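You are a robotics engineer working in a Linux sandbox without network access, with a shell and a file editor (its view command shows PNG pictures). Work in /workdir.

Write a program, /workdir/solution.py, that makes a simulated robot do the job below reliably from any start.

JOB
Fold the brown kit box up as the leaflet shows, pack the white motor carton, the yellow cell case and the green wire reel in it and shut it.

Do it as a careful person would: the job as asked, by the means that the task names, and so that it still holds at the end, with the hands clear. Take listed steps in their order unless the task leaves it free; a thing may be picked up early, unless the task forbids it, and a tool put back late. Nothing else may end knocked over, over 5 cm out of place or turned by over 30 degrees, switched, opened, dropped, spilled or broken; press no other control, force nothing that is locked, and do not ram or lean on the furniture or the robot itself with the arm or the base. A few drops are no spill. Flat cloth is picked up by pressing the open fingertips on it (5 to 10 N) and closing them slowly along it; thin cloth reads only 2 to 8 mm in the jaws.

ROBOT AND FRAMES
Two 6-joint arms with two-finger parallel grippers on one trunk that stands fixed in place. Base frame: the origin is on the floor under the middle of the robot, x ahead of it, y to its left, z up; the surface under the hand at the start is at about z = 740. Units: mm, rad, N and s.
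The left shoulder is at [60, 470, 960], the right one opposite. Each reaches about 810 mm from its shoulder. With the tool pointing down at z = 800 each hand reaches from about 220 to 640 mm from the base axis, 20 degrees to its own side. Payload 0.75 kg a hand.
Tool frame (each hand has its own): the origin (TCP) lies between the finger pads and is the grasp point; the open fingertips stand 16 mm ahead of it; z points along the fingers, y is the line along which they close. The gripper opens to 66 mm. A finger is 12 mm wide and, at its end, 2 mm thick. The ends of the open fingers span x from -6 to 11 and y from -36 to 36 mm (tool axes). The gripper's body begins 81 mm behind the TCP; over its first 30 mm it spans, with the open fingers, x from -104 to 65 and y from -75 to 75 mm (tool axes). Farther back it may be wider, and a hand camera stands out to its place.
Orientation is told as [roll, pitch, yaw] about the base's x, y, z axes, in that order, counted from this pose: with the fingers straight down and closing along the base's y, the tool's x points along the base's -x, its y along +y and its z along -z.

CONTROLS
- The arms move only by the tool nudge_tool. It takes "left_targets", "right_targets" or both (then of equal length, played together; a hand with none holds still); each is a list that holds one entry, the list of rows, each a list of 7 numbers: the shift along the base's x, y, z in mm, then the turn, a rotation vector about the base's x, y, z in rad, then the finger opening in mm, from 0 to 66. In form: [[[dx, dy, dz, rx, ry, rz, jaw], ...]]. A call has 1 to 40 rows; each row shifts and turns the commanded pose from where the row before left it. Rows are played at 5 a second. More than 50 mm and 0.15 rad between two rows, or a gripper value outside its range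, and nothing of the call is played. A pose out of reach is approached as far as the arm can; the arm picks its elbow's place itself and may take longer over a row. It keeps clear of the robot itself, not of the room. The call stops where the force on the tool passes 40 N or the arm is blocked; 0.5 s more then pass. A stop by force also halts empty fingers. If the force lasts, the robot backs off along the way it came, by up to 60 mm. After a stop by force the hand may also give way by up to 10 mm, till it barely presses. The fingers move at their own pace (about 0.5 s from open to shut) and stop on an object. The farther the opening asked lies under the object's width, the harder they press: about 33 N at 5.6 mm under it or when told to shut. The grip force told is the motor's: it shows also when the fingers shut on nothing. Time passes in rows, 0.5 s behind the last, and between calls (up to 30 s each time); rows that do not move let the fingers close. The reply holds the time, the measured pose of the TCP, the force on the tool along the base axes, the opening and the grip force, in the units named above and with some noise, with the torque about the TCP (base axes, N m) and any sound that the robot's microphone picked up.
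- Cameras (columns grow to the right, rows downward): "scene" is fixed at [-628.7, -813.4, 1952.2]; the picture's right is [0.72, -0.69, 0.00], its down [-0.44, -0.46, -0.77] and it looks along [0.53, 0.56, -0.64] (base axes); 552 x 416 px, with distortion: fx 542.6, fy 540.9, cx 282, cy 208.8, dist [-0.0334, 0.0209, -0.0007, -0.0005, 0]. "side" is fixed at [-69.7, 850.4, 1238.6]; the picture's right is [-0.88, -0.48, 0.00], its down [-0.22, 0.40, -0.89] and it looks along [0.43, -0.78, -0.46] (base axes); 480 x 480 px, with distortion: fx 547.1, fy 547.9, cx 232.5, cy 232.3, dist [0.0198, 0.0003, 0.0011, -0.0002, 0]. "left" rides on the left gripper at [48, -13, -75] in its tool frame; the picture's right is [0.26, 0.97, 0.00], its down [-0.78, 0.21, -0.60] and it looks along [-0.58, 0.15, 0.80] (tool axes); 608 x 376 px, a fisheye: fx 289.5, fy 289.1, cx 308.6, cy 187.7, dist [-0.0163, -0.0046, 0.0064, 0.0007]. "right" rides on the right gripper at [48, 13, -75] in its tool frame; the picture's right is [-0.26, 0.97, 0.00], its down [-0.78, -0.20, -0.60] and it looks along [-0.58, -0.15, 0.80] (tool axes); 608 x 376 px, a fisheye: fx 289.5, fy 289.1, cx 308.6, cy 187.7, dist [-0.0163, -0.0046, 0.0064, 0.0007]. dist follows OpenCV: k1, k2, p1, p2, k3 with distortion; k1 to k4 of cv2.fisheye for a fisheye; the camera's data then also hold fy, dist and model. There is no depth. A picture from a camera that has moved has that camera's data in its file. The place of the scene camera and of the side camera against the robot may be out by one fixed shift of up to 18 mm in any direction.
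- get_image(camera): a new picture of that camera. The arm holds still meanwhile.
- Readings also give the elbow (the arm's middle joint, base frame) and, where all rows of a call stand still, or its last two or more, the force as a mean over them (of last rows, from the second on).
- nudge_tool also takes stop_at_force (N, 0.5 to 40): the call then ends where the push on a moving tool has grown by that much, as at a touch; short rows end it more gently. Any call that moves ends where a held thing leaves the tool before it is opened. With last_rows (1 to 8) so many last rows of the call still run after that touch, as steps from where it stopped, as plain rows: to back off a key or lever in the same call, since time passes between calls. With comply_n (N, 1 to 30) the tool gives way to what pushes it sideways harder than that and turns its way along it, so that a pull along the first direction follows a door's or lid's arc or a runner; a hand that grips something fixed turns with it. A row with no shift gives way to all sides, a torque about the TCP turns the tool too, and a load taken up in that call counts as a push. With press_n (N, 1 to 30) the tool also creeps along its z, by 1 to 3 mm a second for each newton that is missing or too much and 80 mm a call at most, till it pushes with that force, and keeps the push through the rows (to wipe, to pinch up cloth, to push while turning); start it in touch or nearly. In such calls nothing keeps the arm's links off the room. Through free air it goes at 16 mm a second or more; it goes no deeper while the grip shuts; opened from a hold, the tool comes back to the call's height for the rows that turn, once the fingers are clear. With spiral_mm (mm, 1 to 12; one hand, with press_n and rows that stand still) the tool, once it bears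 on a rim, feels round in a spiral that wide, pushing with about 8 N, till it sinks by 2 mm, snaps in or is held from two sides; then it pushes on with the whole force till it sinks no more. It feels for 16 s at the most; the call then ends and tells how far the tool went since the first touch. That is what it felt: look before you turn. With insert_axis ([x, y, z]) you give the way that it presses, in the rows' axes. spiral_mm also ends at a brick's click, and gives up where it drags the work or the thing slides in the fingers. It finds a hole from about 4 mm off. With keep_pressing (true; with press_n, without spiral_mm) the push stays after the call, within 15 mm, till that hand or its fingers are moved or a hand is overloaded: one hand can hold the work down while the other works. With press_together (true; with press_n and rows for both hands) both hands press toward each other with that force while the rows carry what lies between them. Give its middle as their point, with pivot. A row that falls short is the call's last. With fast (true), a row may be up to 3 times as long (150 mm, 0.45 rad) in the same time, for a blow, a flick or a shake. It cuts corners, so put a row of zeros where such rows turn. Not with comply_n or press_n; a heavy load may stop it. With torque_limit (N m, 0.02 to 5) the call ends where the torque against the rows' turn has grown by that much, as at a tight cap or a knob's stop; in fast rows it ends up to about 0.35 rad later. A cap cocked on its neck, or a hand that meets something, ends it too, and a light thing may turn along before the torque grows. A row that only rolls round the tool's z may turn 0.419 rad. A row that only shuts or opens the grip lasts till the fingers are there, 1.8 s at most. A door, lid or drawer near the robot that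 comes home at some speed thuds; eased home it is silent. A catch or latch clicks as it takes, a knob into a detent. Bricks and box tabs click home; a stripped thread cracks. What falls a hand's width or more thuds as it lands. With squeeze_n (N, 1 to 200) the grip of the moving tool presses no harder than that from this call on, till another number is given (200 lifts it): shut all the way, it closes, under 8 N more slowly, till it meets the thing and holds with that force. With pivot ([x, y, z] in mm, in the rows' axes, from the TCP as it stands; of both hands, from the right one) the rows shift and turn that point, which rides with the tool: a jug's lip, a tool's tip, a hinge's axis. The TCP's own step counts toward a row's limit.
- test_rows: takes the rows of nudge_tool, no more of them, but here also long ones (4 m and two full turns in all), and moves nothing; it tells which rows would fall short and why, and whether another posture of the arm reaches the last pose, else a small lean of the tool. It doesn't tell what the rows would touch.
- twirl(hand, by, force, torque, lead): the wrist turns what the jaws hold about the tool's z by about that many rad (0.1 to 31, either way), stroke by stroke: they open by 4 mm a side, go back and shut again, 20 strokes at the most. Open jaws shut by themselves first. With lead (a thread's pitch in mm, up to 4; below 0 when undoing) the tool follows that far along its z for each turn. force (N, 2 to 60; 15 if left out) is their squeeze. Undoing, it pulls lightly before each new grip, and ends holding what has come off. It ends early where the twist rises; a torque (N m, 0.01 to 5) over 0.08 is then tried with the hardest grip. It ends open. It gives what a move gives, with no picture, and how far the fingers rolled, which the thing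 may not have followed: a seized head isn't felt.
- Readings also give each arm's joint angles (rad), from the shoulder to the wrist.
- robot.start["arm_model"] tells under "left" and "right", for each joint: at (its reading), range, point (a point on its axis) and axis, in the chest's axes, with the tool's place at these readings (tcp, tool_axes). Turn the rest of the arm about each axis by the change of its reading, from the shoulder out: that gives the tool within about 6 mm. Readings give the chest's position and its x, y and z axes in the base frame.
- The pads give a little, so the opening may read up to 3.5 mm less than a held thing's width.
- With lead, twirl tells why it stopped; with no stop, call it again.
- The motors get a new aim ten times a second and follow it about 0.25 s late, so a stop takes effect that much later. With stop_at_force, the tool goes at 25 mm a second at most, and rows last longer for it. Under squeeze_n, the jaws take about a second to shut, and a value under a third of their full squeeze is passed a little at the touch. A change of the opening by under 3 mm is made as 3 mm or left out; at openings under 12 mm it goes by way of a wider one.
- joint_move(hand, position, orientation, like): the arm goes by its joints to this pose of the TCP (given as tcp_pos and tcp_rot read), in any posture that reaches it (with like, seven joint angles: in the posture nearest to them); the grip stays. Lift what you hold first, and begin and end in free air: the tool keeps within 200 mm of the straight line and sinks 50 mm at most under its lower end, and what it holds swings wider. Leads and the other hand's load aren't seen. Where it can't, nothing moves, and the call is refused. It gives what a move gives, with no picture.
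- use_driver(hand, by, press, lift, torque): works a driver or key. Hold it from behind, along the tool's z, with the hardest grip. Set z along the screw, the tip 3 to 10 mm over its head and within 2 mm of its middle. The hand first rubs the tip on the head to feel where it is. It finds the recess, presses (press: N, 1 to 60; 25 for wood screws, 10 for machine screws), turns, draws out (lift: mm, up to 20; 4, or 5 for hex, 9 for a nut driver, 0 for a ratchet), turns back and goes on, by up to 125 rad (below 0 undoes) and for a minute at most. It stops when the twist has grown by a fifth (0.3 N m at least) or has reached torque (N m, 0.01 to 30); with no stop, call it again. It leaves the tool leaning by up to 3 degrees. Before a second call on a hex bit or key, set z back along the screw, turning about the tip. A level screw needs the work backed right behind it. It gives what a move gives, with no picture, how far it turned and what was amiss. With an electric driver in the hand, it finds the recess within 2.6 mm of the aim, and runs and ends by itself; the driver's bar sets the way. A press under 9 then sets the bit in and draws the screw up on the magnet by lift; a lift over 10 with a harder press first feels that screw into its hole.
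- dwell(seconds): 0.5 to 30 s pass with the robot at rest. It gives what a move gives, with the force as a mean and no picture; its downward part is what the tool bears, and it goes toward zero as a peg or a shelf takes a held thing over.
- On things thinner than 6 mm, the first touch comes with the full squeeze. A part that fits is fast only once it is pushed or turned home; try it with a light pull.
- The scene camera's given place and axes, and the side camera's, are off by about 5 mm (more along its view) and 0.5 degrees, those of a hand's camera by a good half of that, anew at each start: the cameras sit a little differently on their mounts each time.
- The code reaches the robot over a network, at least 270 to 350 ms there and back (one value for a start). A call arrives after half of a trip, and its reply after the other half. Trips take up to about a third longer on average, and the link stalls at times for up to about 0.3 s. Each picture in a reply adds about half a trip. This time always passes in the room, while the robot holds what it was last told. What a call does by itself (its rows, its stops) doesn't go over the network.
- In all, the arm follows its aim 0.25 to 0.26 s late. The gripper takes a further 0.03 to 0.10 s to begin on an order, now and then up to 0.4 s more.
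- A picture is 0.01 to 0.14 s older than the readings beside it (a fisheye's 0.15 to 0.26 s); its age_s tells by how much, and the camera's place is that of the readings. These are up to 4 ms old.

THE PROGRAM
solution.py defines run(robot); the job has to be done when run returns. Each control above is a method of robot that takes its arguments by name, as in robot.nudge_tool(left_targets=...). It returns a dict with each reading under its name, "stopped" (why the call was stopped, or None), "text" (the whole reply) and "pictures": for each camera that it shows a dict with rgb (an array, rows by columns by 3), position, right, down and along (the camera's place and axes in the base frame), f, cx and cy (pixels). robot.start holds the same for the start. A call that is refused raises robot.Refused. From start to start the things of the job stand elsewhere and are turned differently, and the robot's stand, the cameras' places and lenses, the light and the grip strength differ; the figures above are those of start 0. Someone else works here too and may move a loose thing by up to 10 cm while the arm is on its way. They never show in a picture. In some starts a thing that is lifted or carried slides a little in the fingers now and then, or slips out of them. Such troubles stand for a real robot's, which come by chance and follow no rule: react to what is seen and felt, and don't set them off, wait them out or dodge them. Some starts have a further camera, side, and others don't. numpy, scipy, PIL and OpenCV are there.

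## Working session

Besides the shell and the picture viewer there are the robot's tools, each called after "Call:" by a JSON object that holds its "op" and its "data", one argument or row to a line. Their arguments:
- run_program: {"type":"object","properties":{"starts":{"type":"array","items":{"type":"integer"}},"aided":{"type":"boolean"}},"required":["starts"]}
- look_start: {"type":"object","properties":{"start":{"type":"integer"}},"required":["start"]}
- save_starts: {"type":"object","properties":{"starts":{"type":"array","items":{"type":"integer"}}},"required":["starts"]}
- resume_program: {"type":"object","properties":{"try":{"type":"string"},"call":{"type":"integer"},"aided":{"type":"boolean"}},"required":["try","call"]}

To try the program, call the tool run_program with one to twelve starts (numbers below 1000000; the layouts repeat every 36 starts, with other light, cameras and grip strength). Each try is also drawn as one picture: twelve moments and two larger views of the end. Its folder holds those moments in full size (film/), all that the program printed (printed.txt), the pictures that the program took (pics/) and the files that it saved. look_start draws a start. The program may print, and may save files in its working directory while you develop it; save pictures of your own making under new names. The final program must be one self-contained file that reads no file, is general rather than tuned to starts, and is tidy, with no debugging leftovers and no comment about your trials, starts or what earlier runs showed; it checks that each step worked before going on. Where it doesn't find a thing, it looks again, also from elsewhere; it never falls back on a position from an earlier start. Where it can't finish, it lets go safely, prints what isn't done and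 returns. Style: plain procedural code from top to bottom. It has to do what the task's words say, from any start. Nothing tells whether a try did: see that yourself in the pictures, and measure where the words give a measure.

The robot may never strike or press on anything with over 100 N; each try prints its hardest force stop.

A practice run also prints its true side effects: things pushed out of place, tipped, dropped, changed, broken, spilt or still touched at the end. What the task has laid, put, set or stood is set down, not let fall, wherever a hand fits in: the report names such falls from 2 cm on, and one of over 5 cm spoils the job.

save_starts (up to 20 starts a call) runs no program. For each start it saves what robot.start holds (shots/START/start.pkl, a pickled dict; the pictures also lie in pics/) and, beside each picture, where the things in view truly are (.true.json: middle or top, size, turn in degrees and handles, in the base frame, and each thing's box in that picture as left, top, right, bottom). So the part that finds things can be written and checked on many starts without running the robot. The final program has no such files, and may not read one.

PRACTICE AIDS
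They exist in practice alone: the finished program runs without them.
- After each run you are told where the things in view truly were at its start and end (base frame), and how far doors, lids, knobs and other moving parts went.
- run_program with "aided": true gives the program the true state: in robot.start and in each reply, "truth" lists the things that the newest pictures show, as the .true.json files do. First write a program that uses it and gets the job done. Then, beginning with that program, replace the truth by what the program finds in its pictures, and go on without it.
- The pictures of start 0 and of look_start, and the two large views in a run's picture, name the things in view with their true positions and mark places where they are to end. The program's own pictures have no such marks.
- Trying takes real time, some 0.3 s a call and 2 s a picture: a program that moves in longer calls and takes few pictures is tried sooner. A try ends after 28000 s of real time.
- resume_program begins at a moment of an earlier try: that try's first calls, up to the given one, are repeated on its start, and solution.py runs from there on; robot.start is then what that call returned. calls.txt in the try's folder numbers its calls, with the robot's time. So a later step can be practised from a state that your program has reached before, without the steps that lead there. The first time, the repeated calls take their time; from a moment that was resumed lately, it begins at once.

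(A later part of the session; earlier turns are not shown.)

```bash
cd /workdir; cat src/p3_see.py src/p4_find.py
```

```text
# ---------------------------------------------------------------- the box as a model of hinged panels

def cut_blank():
    """For each panel: parent, hinge point, hinge axis, outline, and its edges (o free, h hinge, c cut, - unused)."""
    panels = {
        'base': (None, None, None, [(86.5, -91.5), (86.5, 91.5), (-86.5, 91.5), (-86.5, -91.5)], '----'),
        'front': ('base', (0, -91.5), (-1, 0), [(87.5, -91.5), (-87.5, -91.5), (-87.5, -140.5), (87.5, -140.5)],
                  'hc-c'),
        'top': ('front', (0, -140.5), (-1, 0), [(83, -140.5), (-83, -140.5), (-83, -147.4), (83, -147.4)], '----'),
        'inner': ('top', (0, -147.4), (-1, 0),
                  [(83, -147.4), (-83, -147.4), (-80, -193), (-64, -193), (-63, -196), (-31, -196), (-30, -193),
                   (30, -193), (31, -196), (63, -196), (64, -193), (80, -193)], '-oo-o-o-o-oo'),
        'back': ('base', (0, 91.5), (1, 0), [(-87.5, 91.5), (87.5, 91.5), (87.5, 140.6), (-87.5, 140.6)], 'hc-c'),
        'lid': ('back', (0, 140.6), (1, 0), [(-82, 140.2), (82, 140.2), (82, 313.5), (-82, 313.5)], 'h---'),
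        'flap': ('lid', (0, 313.5), (1, 0), [(-76, 313.5), (76, 313.5), (66, 353.7), (-66, 353.7)], 'hooo')}
    for s, end in ((1, '+'), (-1, '-')):
        for name, parent, point, axis, outline, edges in (
                ('side', 'base', (86.5, 0), (0, -1), [(86.5, 88), (86.5, -88), (135.5, -88), (135.5, 88)], 'h-o-'),
                ('front ear', 'side' + end, (0, -88), (-1, 0),
                 [(133.5, -87.3), (89.5, -87.3), (89.5, -147.5), (122.5, -147.5), (133.5, -127)], 'hcooo'),
                ('back ear', 'side' + end, (0, 88), (1, 0),
                 [(89.5, 88), (134, 88), (134, 126), (122.5, 144.5), (89.5, 144.5)], 'hoooc'),
                ('wing', 'lid', (82, 0), (0, -1),
                 [(82, 304), (82, 147), (95, 151), (110.5, 167.5), (122.5, 190), (122.5, 293)], 'h-oooo')):
            outline = [(s * x, y) for x, y in outline]
            if s < 0:
                outline, edges = outline[1::-1] + outline[:1:-1], edges[0] + edges[:0:-1]
            panels[name + end] = (parent, (s * point[0], point[1]), (axis[0], s * axis[1]), outline, edges)
    return panels


def edge_marks():
    """Points along the blank's edges: their panel, flat place, outward normal and kind of edge."""
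    lines = [('top', (80, -147), (-80, -147), 'h'), ('front', (80, -140), (-80, -140), 'h'),
             ('base', (30, -84.6), (64, -84.6), 'c'), ('base', (-64, -84.6), (-30, -84.6), 'c')]
    for name, (_, _, _, outline, edges) in PANELS.items():
        lines += [(name, a, b, kind) for a, b, kind in zip(outline, outline[1:] + outline[:1], edges) if kind != '-']
    marks = []
    for name, a, b, kind in lines:
        along = np.subtract(b, a)
        count = max(1, int(np.linalg.norm(along) / 8))
        marks += [(list(PANELS).index(name), np.r_[a + along * (i + 0.5) / count, 0],
                   unit([along[1], -along[0], 0]), kind) for i in range(count)]
    return [np.array(column) for column in zip(*marks)]


def panel_map():
    """The flat blank at 1 mm a cell, about cell (400, 400): each cell holds its panel's number, or 255."""
    cells = np.full((800, 800), 255, np.uint8)
    for number, panel in enumerate(PANELS.values()):
        cv2.fillPoly(cells, [np.int32(np.round(panel[3])) + 400], number)
    return cells


PANELS = cut_blank()
MARK_PANEL, MARK_AT, MARK_OUT, MARK_KIND = edge_marks()
PANEL_MAP = panel_map()


def placed(box):
    """For each panel the rotation and the shift that take its flat middle plane to the base frame."""
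    tilted = turn('x', box.get('roll', 0)) @ turn('y', box.get('pitch', 0))
    frames = {'base': (tilted @ turn('z', box['yaw']), np.array([box['x'], box['y'], TABLE + 1.5 + box.get('z', 0)]))}
    for name, (parent, point, axis, _, _) in list(PANELS.items())[1:]:
        axes, origin = frames[parent]
        fold, point = rotation(np.r_[axis, 0] * np.radians(box.get(name, 0))), np.r_[point, 0]
        frames[name] = axes @ fold, origin + axes @ (point - fold @ point)
    return [np.array(column) for column in zip(*frames.values())]


def world(point):
    return turn('z', BOX['yaw']) @ np.asarray(point, float) + [BOX['x'], BOX['y'], TABLE]


def turned(axes):
    return turn('z', BOX['yaw']) @ axes


def local(point, box=BOX):
    return (point - np.array([box['x'], box['y'], TABLE])) @ turn('z', box['yaw'])


# ---------------------------------------------------------------- pictures

def nominal_mount(hand):
    """The camera's place and axes in the tool frame; in the mirrored world its axes are mirrored too."""
    real = SIDE[hand] * LINK['mirror']
    flip = np.diag([1, LINK['mirror'], 1])
    return flip @ [48.2, -12.85 * real, -75.1], flip @ turn('z', 90 - 14.85 * real) @ turn('x', -36.62)


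def camera_pose(hand, q, calibration):
    """Where the camera truly is: the calibration holds six joint offsets and the mount's shift and turn."""
    tcp, tool = forward(hand, q + calibration[:6])
    place, axes = nominal_mount(hand)
    return tcp + tool @ (place + calibration[6:9]), tool @ rotation(calibration[9:]) @ axes


def project(view, points):
    ray = (points - view['eye']) @ view['axes']
    radius = np.hypot(ray[..., 0], ray[..., 1]) + 1e-9
    angle = np.minimum(np.arctan2(radius, ray[..., 2]), 1.5)
    scale = angle * np.polyval(np.r_[view['dist'][::-1], 1], angle ** 2) / radius
    return ray[..., :2] * scale[..., None] * view['focal'] + view['centre']


def sample(image, pixels):
    """The image at these pixels; zero outside it."""
    grid = np.float32(pixels).reshape(len(pixels), -1, 2)
    return cv2.remap(image, grid, None, cv2.INTER_LINEAR).reshape(pixels.shape[:-1] + image.shape[2:])


def table_points(xs, ys, z=TABLE):
    return np.stack(np.meshgrid(xs, ys, [z], indexing='ij'), -1)[:, :, 0]


def make_view(hand, picture):
    """A picture with its camera's true pose."""
    flip = np.diag([1, LINK['mirror'], 1])
    place, axes = nominal_mount(hand)
    tool = flip @ np.array([picture['right'], picture['down'], picture['along']]).T @ axes.T
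    q = inverse(hand, flip @ picture['position'] - tool @ place, tool, ARM[hand]['q'])
    eye, axes = camera_pose(hand, q, ARM[hand]['calibration'])
    return {'hand': hand, 'q': q, 'eye': eye, 'axes': axes, 'rgb': picture['rgb'], 'dist': np.array(picture['dist']),
            'focal': (picture['f'], picture['fy']), 'centre': (picture['cx'], picture['cy'])}


def filtered(view):
    """A copy of the view with its colours against the table's, masks for what is in the clear, and edge filters."""
    def derivative(image, blur, dx, dy):
        return cv2.Sobel(cv2.GaussianBlur(image, (0, 0), blur), -1, dx, dy, ksize=3) / (8 if dx + dy == 1 else 4)

    arm, logs = ARM[view['hand']], np.log(np.float32(view['rgb']) + 4)
    red, green, blue = cv2.split(cv2.GaussianBlur(logs, (0, 0), 0.9))
    colours = np.dstack([(red + green + blue) / 3, red - blue, red + blue - 2 * green])
    if 'table' not in arm:
        seen = sample(colours, project(view, table_points(np.arange(300, 560, 8), np.arange(-460, 500, 8))))
        arm['table'] = np.median(seen[seen[..., 0] > np.percentile(seen[..., 0], 98) - 0.7], 0)
    light, warmth, hue = cv2.split(np.float32(colours - arm['table']))

    arm['brightest'] = np.maximum(arm['brightest'], light + warmth)     # what has always been dark is the gripper
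    clear = cv2.erode(np.float32(arm['brightest'] > -0.9), np.ones((9, 9)), borderValue=0)
    brown = np.float32((np.abs(warmth) < 0.22) & (light > -1.1))
    brown = cv2.erode(cv2.morphologyEx(brown, cv2.MORPH_CLOSE, np.ones((7, 7))), np.ones((9, 9))) * clear

    grey = logs.mean(2)
    slopes = np.dstack([derivative(image, blur, *order) for image, blur in ((grey, 0.8), (hue, 1.3))
                        for order in ((1, 0), (0, 1))])
    return {**view, 'light': light, 'warmth': warmth, 'hue': hue, 'clear': clear, 'brown': brown, 'slopes': slopes,
            'steepest': cv2.dilate(np.hypot(*cv2.split(slopes)[:2]), np.ones((7, 7))),
            'bends': np.dstack([derivative(grey, 1.2, *order) for order in ((2, 0), (1, 1), (0, 2))])}


# ---------------------------------------------------------------- finding the box in pictures

def visible_marks(view, box):
    """The edge marks that no panel hides: their numbers, their places on their panels, and whether they lie flat."""
    axes, origins = placed(box)
    own = axes[MARK_PANEL]
    points = np.einsum('nij,nj->ni', own, MARK_AT) + origins[MARK_PANEL]
    to_eye = np.einsum('nji,nj->ni', own, view['eye'] - points)
    flat = (np.einsum('nj,j->n', own[:, :, 2], axes[0, :, 2]) > 0.995) & (points[:, 2] < origins[0, 2] + 25)
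    fold = np.array([box.get(name, 0) for name in PANELS])[MARK_PANEL]
    face = np.sign(to_eye[:, 2])
    outline = (MARK_KIND == 'o') | (MARK_KIND == 'c') & ~flat
    spots = MARK_AT.copy()
    spots[:, 2] = face * np.where(outline & ((to_eye * MARK_OUT).sum(1) > 0), -1.0, 1.5)
    inside = (MARK_KIND == 'h') & (face > 0)
    spots -= MARK_OUT * (inside * 1.5 * np.tan(np.radians(np.clip(fold, 0, 110)) / 2))[:, None]
    spots += MARK_OUT * ((MARK_KIND == 'c') & flat & (MARK_PANEL > 0))[:, None]
    points = np.einsum('nij,nj->ni', own, spots) + origins[MARK_PANEL]
    eyes = np.einsum('pji,pj->pi', axes, view['eye'] - origins)[:, None]
    ends = np.einsum('pji,pnj->pni', axes, points - origins[:, None])
    share = eyes[..., 2:] / (eyes[..., 2:] - ends[..., 2:] + 1e-9)
    cells = np.clip(eyes + share * (ends - eyes) + 400.5, 0, 799).astype(int)
    numbers = np.arange(len(PANELS))[:, None]
    hidden = (PANEL_MAP[cells[..., 1], cells[..., 0]] == numbers) & (numbers != MARK_PANEL)
    hidden &= (share[..., 0] > 0) & (share[..., 0] < 1)
    keep = np.flatnonzero(~hidden.any(0))
    return keep, spots[keep], flat[keep], np.abs(unit(to_eye)[keep, 2])


def mark_pixels(view, frames, keep, spots):
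    axes, origins = frames
    return project(view, np.einsum('nij,nj->ni', axes[MARK_PANEL[keep]], spots) + origins[MARK_PANEL[keep]])


def edge_search(view, box, reach):
    """How much the picture looks like each mark's edge, at steps of up to reach pixels across that edge."""
    keep, spots, flat, facing = visible_marks(view, box)
    upright = 'z' not in box
    frames, out, kind = placed(box), MARK_OUT[keep], MARK_KIND[keep][:, None]
    pixels = mark_pixels(view, frames, keep, spots)
    along = mark_pixels(view, frames, keep, spots + np.cross([0, 0, 1], out)) - pixels
    across = unit(along[:, ::-1] * [1, -1])
    across *= np.where(((mark_pixels(view, frames, keep, spots + out) - pixels) * across).sum(1) < 0, -1, 1)[:, None]
    steps = np.arange(-reach, reach + 0.1, 0.5 if reach < 10 else 1.0)
    line = pixels[:, None] + steps[:, None] * across[:, None]
    patch = line[:, :, None] + np.linspace(-4, 4, 5)[:, None] * along[:, None, None]
    slopes, bends = sample(view['slopes'], patch).mean(2), sample(view['bends'], patch).mean(2)
    nx, ny = across[:, :1], across[:, 1:]
    step = (slopes[..., 0] * nx + slopes[..., 1] * ny) / 0.04
    steepest = sample(view['steepest'], patch).mean(2) / 0.04 + 1e-6
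    hue = -(slopes[..., 2] * nx + slopes[..., 3] * ny) / 0.011
    groove = (bends[..., 0] * nx * nx + 2 * bends[..., 1] * nx * ny + bends[..., 2] * ny * ny) / 0.01
    lying = np.where(kind == 'o', 0.5 * np.minimum(np.abs(step), 1.6) + 0.7 * np.clip(hue, -1, 1)
                     + 0.2 * np.clip(step, -1, 1), np.clip(groove / np.where(kind == 'h', 1, 2.5), -1, 1.3))
    lying *= np.where(kind == 'o', np.clip(2.5 / steepest, 0, 1) ** 2, 1)
    raised = np.minimum(0.6 * np.log2(1 + np.abs(step)), 1.4) * np.clip(np.abs(step) / steepest / 0.7, 0, 1) ** 2
    raised = np.maximum(raised, np.clip(groove / 2, 0, 1.4) * np.clip(3 / steepest, 0, 1) ** 2)
    match = np.where(flat[:, None] | (kind == 'h'), np.maximum(lying, 0.7 * raised * upright), raised)
    valid = sample(view['clear' if upright else 'brown'], line) > 0.9
    use = (valid.mean(1) > 0.5) & (np.linalg.norm(along, axis=1) > 0.25)
    return {'keep': keep[use], 'spots': spots[use], 'pixels': pixels[use], 'across': across[use], 'steps': steps,
            'match': (match * valid)[use], 'flat': flat[use], 'facing': facing[use]}


def fit_box(views, box, spread, reaches=(12, 6, 3)):
    """Draws the model's edges onto the pictures'. spread tells which of the box's numbers may change, and how far.

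    Returns the box, the information matrix of those numbers, and how many marks found their edge of how many in view.
    """
    names, prior = list(spread), np.array(list(spread.values()), float) ** -2
    first = np.array([box.get(name, 0.0) for name in names])
    values = first.copy()

    def with_values(numbers):
        return {**box, **dict(zip(names, numbers))}

    for reach in reaches:
        searches = [edge_search(view, with_values(values), reach) for view in views]
        match, steps = np.concatenate([s['match'] for s in searches]), searches[0]['steps']

        def shifts(numbers):
            frames = placed(with_values(numbers))
            return np.concatenate([((mark_pixels(view, frames, s['keep'], s['spots']) - s['pixels']) * s['across']).sum(1)
                                   for view, s in zip(views, searches)])

        slope = np.array([shifts(values + 0.1 * e) / 0.1 for e in np.eye(len(names))]).T
        liking = np.exp(4 * np.minimum(match, 1.1) + 1.5 * match) * (match > 0.15)
        move = np.zeros(len(names))
        for width in np.repeat([0.55 * reach, 0.4 * reach, 0.3 * reach], 3):
            miss = steps - (slope @ move)[:, None]
            weights = liking * np.exp(-0.5 * (miss / width) ** 2)
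            total = weights.sum(1) + 1e-9
            sure = total / (total + 12 * width / (steps[1] - steps[0]))
            mean = (weights * miss).sum(1) / total
            variance = (weights * miss ** 2).sum(1) / total - mean ** 2
            trust = sure / (0.15 * variance + 0.25 + (0.25 * width) ** 2)
            information = slope.T @ (trust[:, None] * slope)
            move += np.linalg.solve(information + np.diag(prior),
                                    slope.T @ (trust * mean) - prior * (values + move - first))
        values = values + move
    return with_values(values), information, sure.sum(), len(sure)


def blank_guesses(views):
    """Likely places of the flat blank, which is a shade darker and less yellow than the table; the best first."""
    xs, ys = np.arange(-160, 1000, 5), np.arange(-700, 760, 5)
    grid = table_points(xs, ys)
    card, weight = 0, 0.05
    for view in views:
        pixels = project(view, grid)
        known = sample(view['brown'], pixels)
        shade = sample(cv2.GaussianBlur(view['hue'] / 0.08 - view['light'] / 0.2, (0, 0), 1), pixels) * known
        shade -= cv2.GaussianBlur(shade, (0, 0), 7) / (cv2.GaussianBlur(known, (0, 0), 7) + 1e-3)
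        share = known * (400 / np.linalg.norm(grid - view['eye'], axis=-1)) ** 4
        card, weight = card + share * np.clip(shade, -0.3, 0.3), weight + share
    blank = np.float32(PANEL_MAP < 255)
    for x, y, _ in MARK_AT[MARK_KIND != 'o']:
        cv2.circle(blank, (int(x) + 400, int(y) + 400), 5, 1.7, -1)
    blank = cv2.GaussianBlur(blank, (0, 0), 6) - cv2.GaussianBlur(blank, (0, 0), 35)
    around = table_points(np.arange(-400, 401, 5), np.arange(-400, 401, 5), 0)
    peaks = []
    for yaw in range(0, 360, 3):
        shape = sample(blank, (around @ turn('z', yaw))[..., :2] + 400)
        _, score, _, (column, row) = cv2.minMaxLoc(cv2.matchTemplate(np.float32(card / weight), shape, cv2.TM_CCORR))
        peaks.append((score, xs[row] + 400.0, ys[column] + 400.0, float(yaw)))
    guesses = []
    for _, x, y, yaw in sorted(peaks, reverse=True):
        if all(abs(wrapped(yaw - other['yaw'])) > 12 for other in guesses):
            guesses.append({'x': x, 'y': y, 'yaw': yaw})
    return guesses[:5]


def blank_in_view(view, box):
    """The flat blank's full pose as one camera sees it, which takes in that camera's own error."""
    spread = {'x': 30, 'y': 30, 'z': 12, 'roll': 3, 'pitch': 3, 'yaw': 5}
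    starts = [{**box, 'x': box['x'] + dx, 'y': box['y'] + dy} for dx, dy in ((0, 0), (14, 0), (-14, 0), (0, 14), (0, -14))]
    return max((fit_box([view], start, spread, (22, 12, 6, 3)) for start in starts), key=lambda fit: fit[2])


# ---------------------------------------------------------------- finding the items in pictures

ITEMS = {'wire reel': (54, 54, 28), 'motor carton': (78, 36, 30), 'cell case': (74, 42, 22)}


def likeness(view, name):
    """For each pixel: above zero where it has one of the item's colours, below zero where it is table or card."""
    light, warmth, hue = view['light'], view['warmth'], view['hue']
    yellow = (warmth > 0.25) & (hue < -0.25)
    green = (hue < -0.3) & (warmth < -0.3)
    blue = (warmth < -0.8) & ~green
    pale = (warmth < -0.2) & (light > -0.9) & ~green & ~blue
    brown = (warmth >= -0.2) & ~yellow & (light > -1.5)
    worth = {'wire reel': (-1, 1.5, -2, 1), 'motor carton': (-1, -1, 1.5, 1), 'cell case': (1.3, -1, -1, 0)}[name]
    return np.float32(np.dot(np.dstack([yellow, green, blue, pale]), worth) - brown) * view['clear']


def item_score(view, like, name, pose, floor):
    """How well an item at (x, y, yaw) would fill what has its colours, with table or card all round; 2 is perfect."""
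    length, width, height = ITEMS[name]
    rim = np.array([heading(a) for a in range(0, 360, 20)]) if name == 'wire reel' else np.array(
        [(1, 1), (-1, 1), (-1, -1), (1, -1)])
    sums = []
    for margin in (0, 6):
        outline = rim * [length / 2 + margin, width / 2 + margin] @ turn('z', -pose[2])[:2, :2] + pose[:2]
        corners = np.concatenate([np.c_[outline, np.full(len(rim), floor + z)] for z in (0, height)])
        hull = cv2.convexHull(np.int32(project(view, corners) * 16))
        mask = cv2.fillConvexPoly(np.zeros(like.shape, np.uint8), hull, 1, shift=4)
        sums.append(np.array([cv2.mean(like, mask)[0] * cv2.countNonZero(mask), cv2.contourArea(hull) / 256 + 1]))
    body, ring = sums[0], sums[1] - sums[0]
    return body[0] / body[1] - ring[0] / ring[1]


def find_item(view, name, near=(450, 0), within=620, floor=TABLE):
    """The item's best (x, y, yaw) within so far of a place, and its score."""
    like = likeness(filtered(view), name)
    grid = table_points(near[0] + np.arange(-within, within, 4), near[1] + np.arange(-within, within, 4), floor + 20)
    plan = sample(like, project(view, grid))
    blobs = cv2.GaussianBlur(plan, (0, 0), 4) - cv2.GaussianBlur(plan, (0, 0), 11) + 0.5 * cv2.blur(plan, (7, 7))
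    blobs *= (np.abs(grid[..., 0] - 480) < 290) & (np.linalg.norm(grid - view['eye'], axis=-1) < 750)
    peaks = np.argwhere((blobs == cv2.dilate(blobs, np.ones((15, 15)))) & (blobs > 0.3))
    best = np.r_[near, 0], 0

    def score(pose):
        return item_score(view, like, name, pose, floor)

    for row, column in sorted(peaks.tolist(), key=lambda cell: -blobs[cell[0], cell[1]])[:5]:
        pose = max((np.r_[grid[row, column, :2], yaw] for yaw in range(0, 180, 20)), key=score)
        for size in (10, 10, 6, 6, 4, 4, 2, 2, 1, 1, 0.5):
            for axis in turn('z', -pose[2]) * [size, size, 2 * size]:
                pose = max((pose, pose + axis, pose - axis), key=score)
        best = max(best, (pose, score(pose)), key=lambda found: found[1])
    return best
```

```bash
cd /workdir; cat src/p5_look.py src/p8_run.py
```

```text
# ---------------------------------------------------------------- looking

def both_pictures(spots, toward, tilt, distance):
    travel({hand: watching(hand, spots[hand], toward * SIDE[hand], tilt, distance) for hand in SIDE})
    return [take_picture(hand) for hand in SIDE]


def survey():
    """Finds the flat blank on the table, roughly, looking again from elsewhere if need be."""
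    views = []
    for x, y, tilt in ((370, 170, 0), (430, 120, 10), (360, 260, -6)):
        views += map(filtered, both_pictures({hand: (x, y * SIDE[hand]) for hand in SIDE}, 0, tilt, 390))
        for guess in blank_guesses(views):
            fits = [blank_in_view(view, guess) for view in views[-2:]]
            box, _, found, _ = max(fits, key=lambda fit: fit[2] / (fit[3] + 20))
            if any(fit[2] > 0.84 * fit[3] + 5 for fit in fits):
                BOX.clear()
                BOX.update(dict.fromkeys(list(PANELS)[1:], 0.0), x=box['x'], y=box['y'], yaw=box['yaw'])
                return views
    raise Trouble('the flat box was not found')


def fingertip_pixels(view, calibration):
    """Where the outer corners of the open fingertips show, if the camera sits on its mount as the calibration says."""
    place, axes = nominal_mount(view['hand'])
    on_mount = {**view, 'eye': place + calibration[6:9], 'axes': rotation(calibration[9:]) @ axes}
    return project(on_mount, np.array([[7.3, 34.1, 16.1], [7.3, -34.1, 16.1]]))


def fingertips_seen(view):
    """The same corners in the part of the picture that has always been dark."""
    dark, usual = np.argwhere(ARM[view['hand']]['brightest'] < -0.9)[:, ::-1], fingertip_pixels(view, np.zeros(12))
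    corners = []
    for corner, opposite in (usual, usual[::-1]):
        near = dark[np.linalg.norm(dark - corner, axis=1) < 45]
        out = near @ unit(unit(opposite - corner) - [0, 0.8])
        corners.append(near[out > out.max() - 1].mean(0))
    return np.array(corners)


def apparent_pose(view, calibration, place):
    """The pose in which a view, placed as it is, shows the blank, if this calibration and place are the true ones."""
    eye, axes = camera_pose(view['hand'], view['q'], calibration)
    error = view['axes'] @ axes.T
    middle = view['eye'] + error @ (np.r_[place[:2], TABLE + 1.5] - eye) - [0, 0, TABLE + 1.5]
    return np.r_[middle, Rotation.from_matrix(error @ turn('z', place[2])).as_euler('XYZ', degrees=True)]


def solve_calibration(views):
    """Fits both arms' joint offsets, their cameras' mounts and the blank's place; tells how well each view agrees."""
    sightings = []
    for view in views:
        box, information, found, count = blank_in_view(filtered(view), BOX)
        if found > 0.82 * count + 5:
            spread = np.linalg.inv(information + np.eye(6) * 1e-4) * 2 + np.diag([0.5, 0.5, 0.5, 0.1, 0.1, 0.1]) ** 2
            pose = np.array([box[name] for name in ('x', 'y', 'z', 'roll', 'pitch', 'yaw')])
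            sightings.append((view, pose, np.linalg.inv(np.linalg.cholesky(spread))))
    usual = np.tile([0.03] * 3 + [0.05] * 3 + [2.5] * 3 + [0.005] * 3, 2)
    fingers = {view['hand']: (view, fingertips_seen(view)) for view in views[:2]}

    def misfits(numbers):
        arms = dict(zip(SIDE, (numbers[:24] * usual).reshape(2, 12)))
        errors = [apparent_pose(view, arms[view['hand']], numbers[24:]) - pose for view, pose, _ in sightings]
        tips = [(fingertip_pixels(view, arms[hand]) - seen).ravel() / 0.2 for hand, (view, seen) in fingers.items()]
        return np.concatenate([numbers[:24], *tips] + [weigh @ np.r_[error[:5], wrapped(error[5])]
                                                       for error, (_, _, weigh) in zip(errors, sightings)])

    result = least_squares(misfits, np.r_[np.zeros(24), BOX['x'], BOX['y'], BOX['yaw']], loss='soft_l1', f_scale=2)
    BOX.update(zip(('x', 'y', 'yaw'), result.x[24:]))
    for hand, calibration in zip(SIDE, (result.x[:24] * usual).reshape(2, 12)):
        ARM[hand]['calibration'] = calibration
    for view in views:
        view['eye'], view['axes'] = camera_pose(view['hand'], view['q'], ARM[view['hand']]['calibration'])
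    return [(view['hand'], np.sqrt(np.mean(error ** 2)))
            for (view, _, _), error in zip(sightings, result.fun[32:].reshape(-1, 6))]


def calibrate():
    """Looks at the flat blank in many postures to learn where the fingertips truly are. Returns the views."""
    for _ in range(3):
        views = survey()
        if abs(wrapped(BOX['yaw'])) < 90:
            take_over(-LINK['mirror'])
            views = survey()
        ends = {'left': world([0, -20, 0]), 'right': world([0, 190, 0])}
        for hand, s in SIDE.items():
            travel({OTHER[hand]: watching(OTHER[hand], (420, -400 * s), 0, 10, 330)})
            views.append(take_picture(OTHER[hand]))
            spot = np.clip(ends[hand][0], 370, 470), s * np.clip(s * ends[hand][1], 40, 220)
            for toward, tilt, roll, distance in ((0, -22, 0, 250), (-45, 0, 0, 300), (-90, 32, 0, 270), (-100, 0, 0, 220),
                                                 (-90, 25, -90, 250), (0, 15, 0, 210), (-90, 25, 90, 250),
                                                 (50, -15, 0, 260), (100, 0, 0, 230), (70, 25, 0, 260)):
                pose = watching(hand, spot, toward * s, tilt, distance, roll * s)
                if comfortable(hand, *pose[:2]) and pose[0][0] > 285:
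                    travel({hand: pose})
                    views.append(take_picture(hand))
        solve_calibration(views)
        agreeing = [hand for hand, misfit in solve_calibration(views) if misfit < 2.5]
        if min(agreeing.count(hand) for hand in SIDE) >= 6:
            LINK['seen'] = dict(BOX)
            return views
    raise Trouble('the cameras could not be calibrated on the flat box')


def post(hand, toward=90):
    """Where a hand waits, out of the other's way and with the box in view."""
    return watching(hand, (410, 10 + 140 * SIDE[hand]), -toward * SIDE[hand], 18, 400)


def poses_between(start, goal, step=6):
    """The box's places along a slide to the goal."""
    shift = {'x': goal['x'] - start['x'], 'y': goal['y'] - start['y'], 'yaw': wrapped(goal['yaw'] - start['yaw'])}
    count = int((np.hypot(shift['x'], shift['y']) + 2 * abs(shift['yaw'])) / step) + 1
    return [{key: start[key] + k * shift[key] for key in shift} for k in np.linspace(0, 1, count + 1)[1:]]


def match_score(views, box, name):
    """How well the edges of a panel and of those that hang on it show. Flat edges count less: shadows look like them."""
    family = [name]
    for other, panel in PANELS.items():
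        family += [other] * (panel[0] in family)
    own = np.isin(MARK_PANEL, [list(PANELS).index(member) for member in family])
    searches = [edge_search(view, box, 1.5) for view in views]
    return sum((s['match'].max(1).clip(0, 1.4 - 0.4 * s['flat']) - 0.55) @ (own[s['keep']] * np.minimum(s['facing'] / 0.25, 1) ** 2)
               for s in searches)


def likely_folds(views, box, name):
    """The ways in which a crease may stand; the front wall's three creases go together, as do back wall, lid and wings."""
    if name == 'front':
        names = 'front', 'top', 'inner'
        keys = [(0, 0, 0), (0, 1, 15), (15, 15, 40), (44, 52, 58), (52, 38, 78)] + [(90, 86, 94)] * (box[name] > 80)
    elif name == 'back':
        names = 'back', 'lid', 'wing+', 'wing-'
        keys = [(*key, *wings) for key in ((0, 0), (18, 8), (37, 17), (45, 28), (48, 40), (65, 42))
                for wings in ((box['wing+'], box['wing-']), (25, 25))] + [(90, lid, 88, 88) for lid in (56, 71, 80, 90)]
    else:
        return [{**box, name: angle} for angle in np.arange(-48.0 if 'ear' in name else 0.0, 97, 3)]
    return [fit_box(views, {**box, **dict(zip(names, key))}, dict.fromkeys(names, 4), (10, 6, 3))[0] for key in keys]


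def locate(views):
    """The box where it should be, else on its way there, else anywhere near; and the share of its edges that show."""
    steps = sorted(np.mgrid[-100:101:50, -100:101:50, -22:23:22].reshape(3, -1).T, key=np.linalg.norm)
    around = [{key: BOX[key] + change for key, change in zip(('x', 'y', 'yaw'), step)} for step in steps]
    best = BOX, 0
    for place in around[:1] + poses_between(BOX, LINK['seen'], 30) + around[1:]:
        box, _, found, count = fit_box(views, {**BOX, **place}, {'x': 20, 'y': 20, 'yaw': 6}, (24, 12, 6, 3))
        best = max(best, (box, found / (count + 10)), key=lambda fit: fit[1])
        if best[1] > 0.83:
            break
    return best


def look(*changed):
    """Sees the box from both sides and updates its place and its creases; the named creases may stand anyhow."""
    for headings in ((45, 90) if changed else (90,), (20, 60, 90)):
        views = []
        for toward in headings:
            travel({hand: post(hand, toward) for hand in SIDE})
            views += [filtered(take_picture(hand)) for hand in SIDE]
        box = locate(views)[0]
        for name in changed:
            box = max(likely_folds(views, box, name), key=lambda guess: match_score(views, guess, name))
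        creases = [name for name in list(PANELS)[1:] if abs(box[name] - BOX[name]) > 0 or name in changed]
        spread = {'x': 10, 'y': 10, 'yaw': 3, **{name: 2 for name in creases if abs(box[name]) > 20}}
        box, _, found, count = fit_box(views, box, spread, (6, 3))
        if found > 0.75 * count:
            LINK['seen'] = dict(box)
            BOX.update(box)
            return
    raise Trouble('the box is not to be seen')


def glance(hand):
    """Corrects the box's place from where this hand stands."""
    box, _, found, count = fit_box([filtered(take_picture(hand))], BOX, {'x': 6, 'y': 6, 'yaw': 1}, (16, 8, 4, 3))
    if found < 0.7 * count:
        raise Trouble('the box is not where it was')
    BOX.update(box)


# ---------------------------------------------------------------- the job

def let_go():
    """Puts back what a hand carries, opens the fingers a little and lifts both hands clear."""
    for hand in SIDE:
        load, ARM[hand]['load'] = ARM[hand]['load'], None
        try:
            if load:
                travel({hand: (*load, 0)}, TABLE + 74)
            if aim(hand)[0][2] < TABLE + 220:
                lift(hand, 70, min(66, gap(hand) + 12))
        except Trouble as why:
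            print(f'letting go with the {real(hand)} hand: {why}')


def work(what, done, step, changed=(), tries=3):
    """Does a step, with a fresh look after each go, until the pictures show that it has worked."""
    for attempt in range(tries):
        if done():
            return
        try:
            step(attempt)
        except Trouble as why:
            print(f'{what}: {why}')
            let_go()
        look(*changed)
    if not done():
        raise Trouble(f'{what} did not work')


def bring_to(place, within=10):
    """Slides the box to a place, where it lies within the hands' reach and clear of the robot's stand."""
    try:
        work('sliding the box into place', lambda: lies_at(place, within),
             lambda _: (slide_tray if BOX['back'] > 28 else drag_blank)(place), tries=6)
    except Trouble:
        if not lies_at(place, 16):
            raise


def fold(place, what, done, step, changed, tries=4):
    """Like work, with the box brought to the place before each go."""
    work(what, done, lambda attempt: bring_to(place, 7 if attempt else 10) or step(attempt), changed, tries)


def fold_flap(place, name, angle, least):
    def step(attempt):
        if attempt and name[-1] == '+' and BOX[name] < 20:  # the table's edge may have been in a finger's way
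            bring_to({**place, 'x': place['x'] + 20 * (BOX['x'] < place['x'] + 10)}, 8)
        else:
            bring_to(place, 7 if attempt else 10)
        bend_flap(name, overbend(angle + 3 * (BOX[name] > 0.8 * least)), attempt)

    ears = [ear for ear in PANELS if PANELS[ear][0] == name]
    work(f'folding the {name} panel', lambda: BOX[name] > least, step, [name] + ears, 12)


def fold_tray():
    for name in ('side+', 'side-'):
        fold_flap(WORK, name, 89, 84)
    for name in ('front ear+', 'front ear-', 'back ear+', 'back ear-'):
        fold(FRONT_WORK, f'folding the {name} panel', lambda: BOX[name] > 78,
             lambda attempt: fold_ear(name, 155 + 4 * attempt), [name])
    fold(FRONT_WORK, 'rolling the front wall', lambda: BOX['front'] > 80 and BOX['top'] + BOX['inner'] > 165,
         lambda _: roll_front(), ['front'], 6)


def crease_lid():
    for name in ('wing+', 'wing-'):
        fold_flap(LID_WORK, name, 74, 66)
    fold_flap(LID_WORK, 'flap', 91, 84)
    fold(WORK, 'raising the lid', lambda: BOX['back'] > 28, lambda _: raise_lid(), ['back'])
    bring_to(TRAY)


def shut():
    def step(attempt):
        LINK['pressed'] = False
        if BOX['back'] > 80 and BOX['lid'] > 80:
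            LINK['pressed'] = press_shut()
        elif BOX['back'] > 80 and BOX['lid'] > 60:
            tuck_flap()
        elif BOX['back'] > 80:
            BOX.update(back=48, lid=40)
        else:
            bring_to({**TRAY, 'x': TRAY['x'] + 8 * min(attempt, 2)}, 7)   # the stand may have been in a hand's way
            lower_lid()

    work('shutting the lid', lambda: LINK['pressed'] and BOX['back'] > 80 and BOX['lid'] >= 86 and len(unpacked()) == len(ITEMS),
         step, ['back'], 9)
    travel({'left': post('left')})


def run(robot):
    LINK.update(robot=robot, reply=robot.start, heard='', pressed=False)
    take_over(1)
    try:
        clear_the_way(calibrate())
        fold_tray()
        crease_lid()
        pack()
        shut()
        print('The box is folded, packed and shut.')
    except Trouble as why:
        let_go()
        print(f'Not done: {why}.')
```

```bash
cd /workdir; cat src/p6_fold.py
```

```text
# ---------------------------------------------------------------- folding

WORK = {'x': 408.0, 'y': 64.0, 'yaw': 180.0}        # where the side walls and the lid are raised
FRONT_WORK = {'x': 432.0, 'y': 42.0, 'yaw': 180.0}  # where the ears are folded and the front wall is rolled
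LID_WORK = {'x': 400.0, 'y': 168.0, 'yaw': 180.0}   # where the lid's flaps are folded
TRAY = {'x': 454.0, 'y': 15.0, 'yaw': 90.0}         # where the tray is packed and shut, its lid toward the robot

# For each flap: the hand that bends it and its lean, a point of its crease, its outward heading, its length, and
# the place and the lean of the other hand, which holds the blank down.
FLAPS = {'side+': ('right', (-90, 4), (86.5, 56), 0, 49, (-60, -20), (90, 36, -50)),
         'side-': ('left', (90, 8), (-86.5, -66), 180, 49, (54, 10), (-90, 34, -45)),
         'inner': ('left', (180, 3), (0, -147.4), -90, 45.6, (0, 25), (-90, 35, -82)),
         'wing+': ('right', (-90, 6), (82, 278), 0, 40.5, (-66, 233), (90, 45, -55)),
         'wing-': ('right', (-90, 6), (-82, 278), 180, 40.5, (62, 233), (90, 30, 98)),
         'flap': ('right', (180, 3), (-28, 313.5), 90, 40.2, (0, 172), (90, 38, 0))}


def pose(tip, axes, jaw, push=(0, 0, 0), at=TIP):
    """A pose of a path, given in the box frame."""
    return world(tip), turned(axes), jaw, turned(np.array(push, float)), at


def lies_at(goal, within):
    return max(abs(BOX['x'] - goal['x']), abs(BOX['y'] - goal['y']), 3.6 * abs(wrapped(BOX['yaw'] - goal['yaw']))) < within


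def drag_blank(goal):
    """Slides the blank to a place under the shut fingertips of both hands."""
    def finger(hand, spot, z, force=0, drag=(0, 0, 0)):
        leant = eased(hand, world([*spot, z]), lean(-80 * SIDE[hand], 10, 90 * SIDE[hand]))
        return (*leant, 0, force * (0.55 * np.array(drag) - [0, 0, 1]))

    def awkward(hand, spot):
        """Prefers the middle of the bottom or of the lid, over the table and within easy reach."""
        tip = world([*spot, 0])
        far = np.hypot(*(tip - shoulder(hand))[:2])
        return abs(spot[0]) + abs(spot[1] - 87 + 122 * SIDE[hand]) + 5 * max(0, 330 - tip[0]) + 3 * max(0, far - 590)

    spots = {hand: min(((x, y) for x in range(-60, 61, 15) for y in ys), key=lambda spot: awkward(hand, spot))
             for hand, ys in (('left', (-35, -65, -115) if BOX['side+'] < 40 else (-25,)), ('right', (150, 180, 210)))}
    for hand in SIDE:
        travel({hand: finger(hand, spots[hand], 25)})
    follow({hand: [finger(hand, spots[hand], *key) for key in ((14,), (7,), (3, 3), (3, 7), (3, 7))] for hand in SIDE},
           squeeze_n=200)
    paths = {hand: [] for hand in SIDE}
    for place in poses_between(dict(BOX), goal):
        before = {hand: world([*spots[hand], 3]) for hand in SIDE}
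        BOX.update(place)
        for hand in SIDE:
            paths[hand].append(finger(hand, spots[hand], 3, 7, unit(world([*spots[hand], 3]) - before[hand])))
    follow({hand: paths[hand] + paths[hand][-1:] * 2 + [finger(hand, spots[hand], z) for z in (3, 12, 40, 70)]
            for hand in SIDE})


def pin(hand, spot, leaning, force):
    """Holds the blank down with shut fingertips."""
    axes = eased(hand, world([*spot, 3]), turned(lean(*leaning)))[1]
    travel({hand: (world([*spot, 25]), axes, 0)})
    follow({hand: [(world([*spot, z]), axes, 0, (0, 0, -push))
                   for z, push in ((14, 0), (7, 0), (3, 0), (3, 4), (3, 8), (3, force), (3, force))]}, squeeze_n=200)


def start_flap(name):
    """Breaks the crease of a flat flap: one pad pushes on its edge, then the hand pinches it and rolls inward."""
    hand, leaning, crease, outward, length, held, _ = FLAPS[name]
    frame, apart, most = turn('z', outward), length + 16, 36 if name == 'inner' else 24
    to_holder = unit(np.r_[held - length * heading(outward) - crease, 0])

    def at(roll, clear=0, rise=0, inward=0, down=0, jaw=16):
        """The inner fingertip 16 mm inside the crease and the outer one at the edge, the lower one on its ground."""
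        rolled = frame @ turn('y', -roll)
        half, axes = rolled @ [apart / 2, 0, 0], rolled @ frame.T @ lean(*leaning)
        z = max(3, -apart * heading(roll)[1]) + 5 * heading(leaning[1])[1] + rise
        return pose(np.r_[crease, z] + frame @ [clear - 16, 0, 0] + half, axes, min(length + jaw, 66),
                    inward * to_holder - [0, 0, down], TIP + axes.T @ half * np.clip(-roll / 2 - 1.3, -1, 1))

    travel({hand: at(-6, 0, 105)})
    glance(hand)
    travel({hand: at(-6, 9, 25)})
    follow({hand: [at(-6, 9, rise, 0, down) for rise, down in ((14, 0), (8, 0), (3, 0), (0, 3), (0, 6), (0, 8))]
            + [at(-6, clear, 0, 3, 8) for clear in (7, 5, 3, 1, 0)]
            + [at(-6, 0, 0, inward, 8) for inward in (4, 5.5, 7, 8, 8)]}, squeeze_n=200)
    if local(tip_pose(hand, joints(hand))[0])[:2] @ heading(outward) > local(aim(hand)[0])[:2] @ heading(outward) + 5:
        raise Trouble(f'a finger is caught short of the {name} panel')
    follow({hand: [at(roll, 0, 0, 7.5, down) for roll, down in ((-4.5, 8), (-3, 9), (-2, 11))]
            + [at(-1.2, 0, 0, 7.5, 14, jaw) for jaw in (16, 1, 1, 1, 1)]
            + [at(roll, 0, 0, 7.5, 14, 1) for roll in np.r_[0:most:1.5, most, most]]}, squeeze_n=14)
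    if LINK['reply'][real(hand) + '_gripper_force'] < 4:
        raise Trouble(f'the {name} panel slipped from the fingers')
    BOX[name] = 13
    follow({hand: [at(most * (1 + 2 * share) / 3, 0, 0, 7.5 * share, 14 * share, 1) for share in (0.8, 0.5, 0.2, 0)]
            + [at(most / 3, clear, rise, 0, 0, 22) for clear, rise in ((0, 1), (0, 1), (3, 3), (8, 8), (10, 22))]})


def overbend(angle):
    """How far a crease has to be bent to come to rest at this angle."""
    return angle / 0.6 + 12


def bend_flap(name, peak, attempt):
    """One pad bends a flap over to the peak angle, while the other hand holds the blank."""
    hand, leaning, crease, outward, length, _, _ = FLAPS[name]
    frame, origin = turn('z', outward), np.r_[crease, 1.5]
    rolled = frame @ turn('y', 6)
    axes = rolled @ frame.T @ lean(*leaning)

    def at(angle, clear=0, share=1, rise=0):
        """The outer pad on the flap at this angle, or clear outside it, with a share of the force that it takes."""
        (c, s), arm, apart = heading(angle), length - 8, np.interp(angle, [40, 95], [60, 18])
        if angle < 90:
            x, z = length * c + 1.5 * s, max(length * s - 1.5 * c - 8, -1)
            push = [-share * np.interp(angle, [30, 70], [9, 3.5]), 0, 0]
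        else:
            x, z = arm * c + 1.5 * s, arm * s - 1.5 * c
            force = share * ((1.25 * angle + 22) / arm + (length > 45) * np.interp(angle, [125, 145], [0, 8]))
            push = [-force * s, 0, force * c]
        half = rolled @ [apart / 2, 0, 0]
        return pose(origin + frame @ [x + clear, 0, z + 5 * heading(leaning[1])[1] + rise] - half, axes, apart,
                    frame @ push, TIP + axes.T @ half)

    pin(OTHER[hand], *FLAPS[name][5:], 20)
    if BOX[name] < 20 + 20 * (attempt % 2):
        start_flap(name)
    first, angles = BOX[name], np.r_[12:36:3, 36:130:6, 130:peak:2, peak, peak]
    travel({hand: at(first, 10, 0, 25)}, TABLE + (30 if first == 13 else 105))
    approach = ((10, 0, 14), (10, 0, 6), (9, 0, 1), (6, 0, 0), (3, 0, 0), (0, 0.1, 0), (0, 0.3, 0))
    follow({hand: [at(first, *key) for key in approach]
            + [at(angle, 0, min(1, 0.3 + (angle - first) / 16)) for angle in angles[(angles > first) & (angles <= peak)]]},
           squeeze_n=200)
    call('dwell', seconds=2)
    BOX[name] = 0.6 * (peak - 12)
    BOX.update({ear: -38 for ear in PANELS if PANELS[ear][0] == name})
    back = 95 if peak > 130 else 0.6 * peak
    follow({hand: [at(angle, 0, (angle - back) / (peak - back)) for angle in np.linspace(peak, back, 9)[1:]]
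            + [at(back, clear, 0, rise) for clear, rise in ((6, 0), (10, 2), (11, 12), (11, 30), (11, 55))]})
    lift(OTHER[hand], 70)


def fold_ear(name, peak):
    """Pinches an ear of an upright side wall from above and turns it in."""
    sx, sy = 1 if name[-1] == '+' else -1, -1 if name.startswith('front') else 1
    hand, radius = ('left', 42) if sy < 0 else ('right', 39)
    pin(OTHER[hand], (0, 225 if sy < 0 else -165), (100 * sy, 10, 90 * sy), 8)

    def at(angle, jaw, z=30):
        tip = np.array([86.5 * sx, 88 * sy, 0]) + turn('z', angle * sx * sy) @ [0, sy * radius, z]
        return (*eased(hand, world(tip), turned(lean((90 + max(angle, -10)) * sx * sy, 0))), jaw)

    found, first = np.clip(BOX[name], -30, 90), np.clip(BOX[name], -10, 90)
    travel({hand: at(found, 56, 70)})
    follow({hand: [at(found, 56, z) for z in (55, 42, 30, 30)] + [at(first, jaw) for jaw in (50, 30, 0, 0, 0)]}, squeeze_n=200)
    if not 1 < gap(hand) < 8:
        raise Trouble(f'the {name} panel is not between the fingers')
    follow({hand: [at(angle, 0) for angle in np.r_[np.linspace(first, peak, 24)[1:], peak]]})
    call('dwell', seconds=2)
    BOX[name] = 88
    follow({hand: [at(angle, 0) for angle in np.linspace(peak, 88, 9)[1:]] + [at(88, 24, z) for z in (30, 30, 45, 65, 90)]})
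    lift(OTHER[hand])


def astride(inside, z, tilt, apart, inward=0, down=0, jaw=None):
    """The left hand over the front wall: its inner fingertip so far inside the crease, the hand leaning out by tilt."""
    rolled = turn('x', tilt)
    half, axes = rolled @ [0, apart / 2, 0], rolled @ lean(180, 3)
    return pose([-45, inside - 91.5, z] - half, axes, apart if jaw is None else jaw, (0, inward, -down), TIP + axes.T @ half)


def pinch_wall(z):
    closing = (18, 19), (15, 16), (12, 13), *[(8.4, 10)] * 4
    follow({'left': [astride(inside, z, 0, apart, 0, 3, 0) for inside, apart in closing]})


def press_tabs(y):
    """While the left hand holds the front wall closed, the right presses on its top. Tells whether the tabs are home."""
    def ridge(z, force=0):
        return world([66, y, z]) + 2 * np.sign(axes[2, 1]) * axes[:, 1], axes, 0, (0, 0, -force)

    def on_ridge():
        return local(tip_pose('right', joints('right'))[0])[2] > 47

    axes, home = eased('right', world([66, y, 52]), turned(lean(225, 32, -90)), 1.0)[1], False
    travel({'right': ridge(72)}, 812)
    follow({'right': [ridge(*key) for key in ((66,), (62,), (58,), (56, 4), (55, 8), (54, 12), (53, 16))],
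            'left': [astride(8.4, 19, 0, 10, 0, 3, 0)]}, squeeze_n=8)
    try:
        for force in (24, 28, 31, 33, 35):
            if 'click' not in LINK['heard'] and on_ridge():
                follow({'right': [ridge(52, force - less) for less in (3, 1, 0)],
                        'left': [astride(8.4, 17, 0, 10, 0, 10, 0)]})
        follow({'left': [astride(8.4, 17, 0, 10, 0, 0, jaw) for jaw in (0, 12, 12, 15, 15)]})
        if 'click' in LINK['heard']:    # the tabs have only begun to enter: they go all the way once the wall is let go
            follow({'right': [ridge(51, force) for force in (23, 26, 28, 28, 28)]})
            home = True
    except Trouble as why:
        print(f'pressing the tabs home: {why}')
    follow({'right': [ridge(*key) for key in ((53, 12), (55, 4), (60,), (68,), (78,))],
            'left': [astride(8.4, 19, 0, 10, jaw=15)]})
    for hand in SIDE:
        correct_command(hand, joints(hand))
    return home


def roll_front():
    """Raises the front wall, rolls its inner wall over the ears, pinches both and presses the tabs home."""
    pin('right', *FLAPS['inner'][5:], 20)
    LINK['heard'] = ''
    if BOX['front'] + BOX['inner'] < 22:
        start_flap('inner')
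    if BOX['front'] < 30:   # the shut fingers push the wall up from under its edge and open on the way over it
        rise = [(-120, 12, 31, 0, 0, 0), (-109, 2.5, 31, 0, 0, 0), (-105, 2.5, 31, 0, 1, 0), (-98, 6, 33, 0, 3, 0),
                (-90, 22, 35, 0, 3, 0), (-79, 40, 35, 0, 2, 0), (-60, 55, 35, 0, 2, 0), (-38, 63, 35, 0, 1, 0),
                (-30, 67, 35, 30, 1, 0), (-22, 70, 35, 62, 1, 0), (0, 70, 35, 62, 1, 0), (16, 68, 35, 62, 1, 1),
                (31, 62, 35, 55, 2, 2)]
    else:                   # the outer finger sets the wall upright while the inner one stays clear above it
        rise = [(-14, 92, 45, 66, 0, 0), (-8, 80, 45, 66, 0, 0), (12, 80, 45, 66, 1, 0), (28, 80, 45, 66, 3, 0),
                (43, 80, 45, 66, 4, 0), (41, 67, 38, 55, 4, 1)]
    roll = [(35, 54, 30, 44, 2, 4), (34, 44, 22, 39.5, 0, 7), (31, 35, 17, 35, 0, 7), (25, 27, 10, 28, 0, 5),
            (20, 22, 4, 22, 0, 3)]
    travel({'left': astride(*rise[0])})
    BOX.update(front=52, top=39, inner=78)
    follow({'left': [astride(*key) for key in between(rise + roll, 3)]}, squeeze_n=200)
    pinch_wall(20)
    lift('right', 75)
    for z in (12, 9):       # a weak grip needs the longer lever near the inner wall's edge
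        if gap('left') > 13:
            follow({'left': [astride(20, height, 0, 24, 0, 2) for height in np.linspace(20, z, 4)]})
            pinch_wall(z)
            call('dwell', seconds=4)
    if not 5 < gap('left') < 13:
        raise Trouble('the inner wall did not close')
    follow({'left': [astride(8.4, 19, 0, 10, 0, 3, 0)] * 2}, squeeze_n=8)
    wall = local(tip_pose('left', joints('left'))[0])[1]
    for y in wall + np.array([1.3, -2.2, -5.5, 4.5]):
        if press_tabs(y) or 'click' in LINK['heard'] and press_tabs(y):
            BOX.update(front=90, top=92, inner=87)
            break
    follow({'left': [astride(8.4, z, 0, 10, jaw=jaw) for z, jaw in ((20, 30), (20, 50), (40, 50), (65, 50), (85, 50))]},
           squeeze_n=200)
    lift('right')


def on_lid(back, lid, along, outside=0):
    """A point so far along the lid and outside it, with the back wall and the lid at these angles."""
    c, s = heading(back + lid)
    return np.r_[0, [91.5, 1.5] + 49.1 * heading(back) + along * np.array([c, s]) + outside * np.array([s, -c])]


def tipped(point, angle):
    return turn('x', angle) @ np.add(point, [0, 93, 0]) - [0, 93, 0]


def on_front_wall(hand, tilt, z=22, jaw=0, angle=0):
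    return pose(tipped([50 * SIDE[hand], -88, z], angle), turn('x', angle) @ lean(90 + 90 * SIDE[hand], tilt), jaw)


def take_front_wall(hand, tilt, squeeze):
    travel({hand: on_front_wall(hand, tilt, 75, 36)})
    follow({hand: [on_front_wall(hand, tilt, z, jaw) for z, jaw in ((58, 36), (40, 36), (28, 34), (22, 20), *[(22, 0)] * 5)]},
           squeeze_n=squeeze)
    if not 5 < gap(hand) < 14:
        raise Trouble('the front wall is not between the fingers')


def leave_front_wall(hand, tilt):
    follow({hand: [on_front_wall(hand, tilt, z, 28) for z in (22, 22, 22, 40, 60, 85)]}, squeeze_n=200)


def raise_lid():
    """Tips the tray by its front wall so that a finger gets under the lid, and creases back wall and lid upward."""
    def under(angle, back, lid, clear=0):
        tilt = np.interp(angle + back + lid, [30, 80], [45, 35])
        slope = max(angle + back + lid, 114 - tilt)
        edge = tipped(on_lid(back, lid, 173, 1.5), angle)
        return pose(edge + np.r_[-10, (clear + 2) * heading(slope - 90) - 18 * heading(slope)], lean(-105, tilt, 90), 0)

    take_front_wall('left', 4, 22)
    follow({'left': [on_front_wall('left', 4, angle=angle) for angle in np.linspace(0, 22, 8)]})
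    travel({'right': under(22, -6, -3, 35)}, 900)
    keys = between([(22, -6, -3, 35), (22, -6, -3, 0), (22, 6, 4, 0), (18, 22, 10, 0), (10, 42, 12, 0), (3, 66, 12, 0),
                    (0, 90, 14, 0), (0, 90, 30, 0), (0, 90, 47, 0)], 4)
    follow({'right': [under(*key) for key in keys], 'left': [on_front_wall('left', 4, angle=key[0]) for key in keys]})
    BOX.update(back=38, lid=18)
    follow({'right': [under(0, *key) for key in between([(90, 47, 0), (72, 34, 0), (52, 20, 0), (44, 18, 45)], 4)]})
    lift('right')
    leave_front_wall('left', 4)


def slide_tray(goal):
    """Slides the tray by its front wall. Each pinch works the tabs up a little, so this is only for a raised lid."""
    take_front_wall('left', 26, 12)
    path = []
    for place in poses_between(dict(BOX), goal, 14):
        BOX.update(place)
        path.append(on_front_wall('left', 26))
    follow({'left': path + path[-1:]})
    leave_front_wall('left', 26)
```

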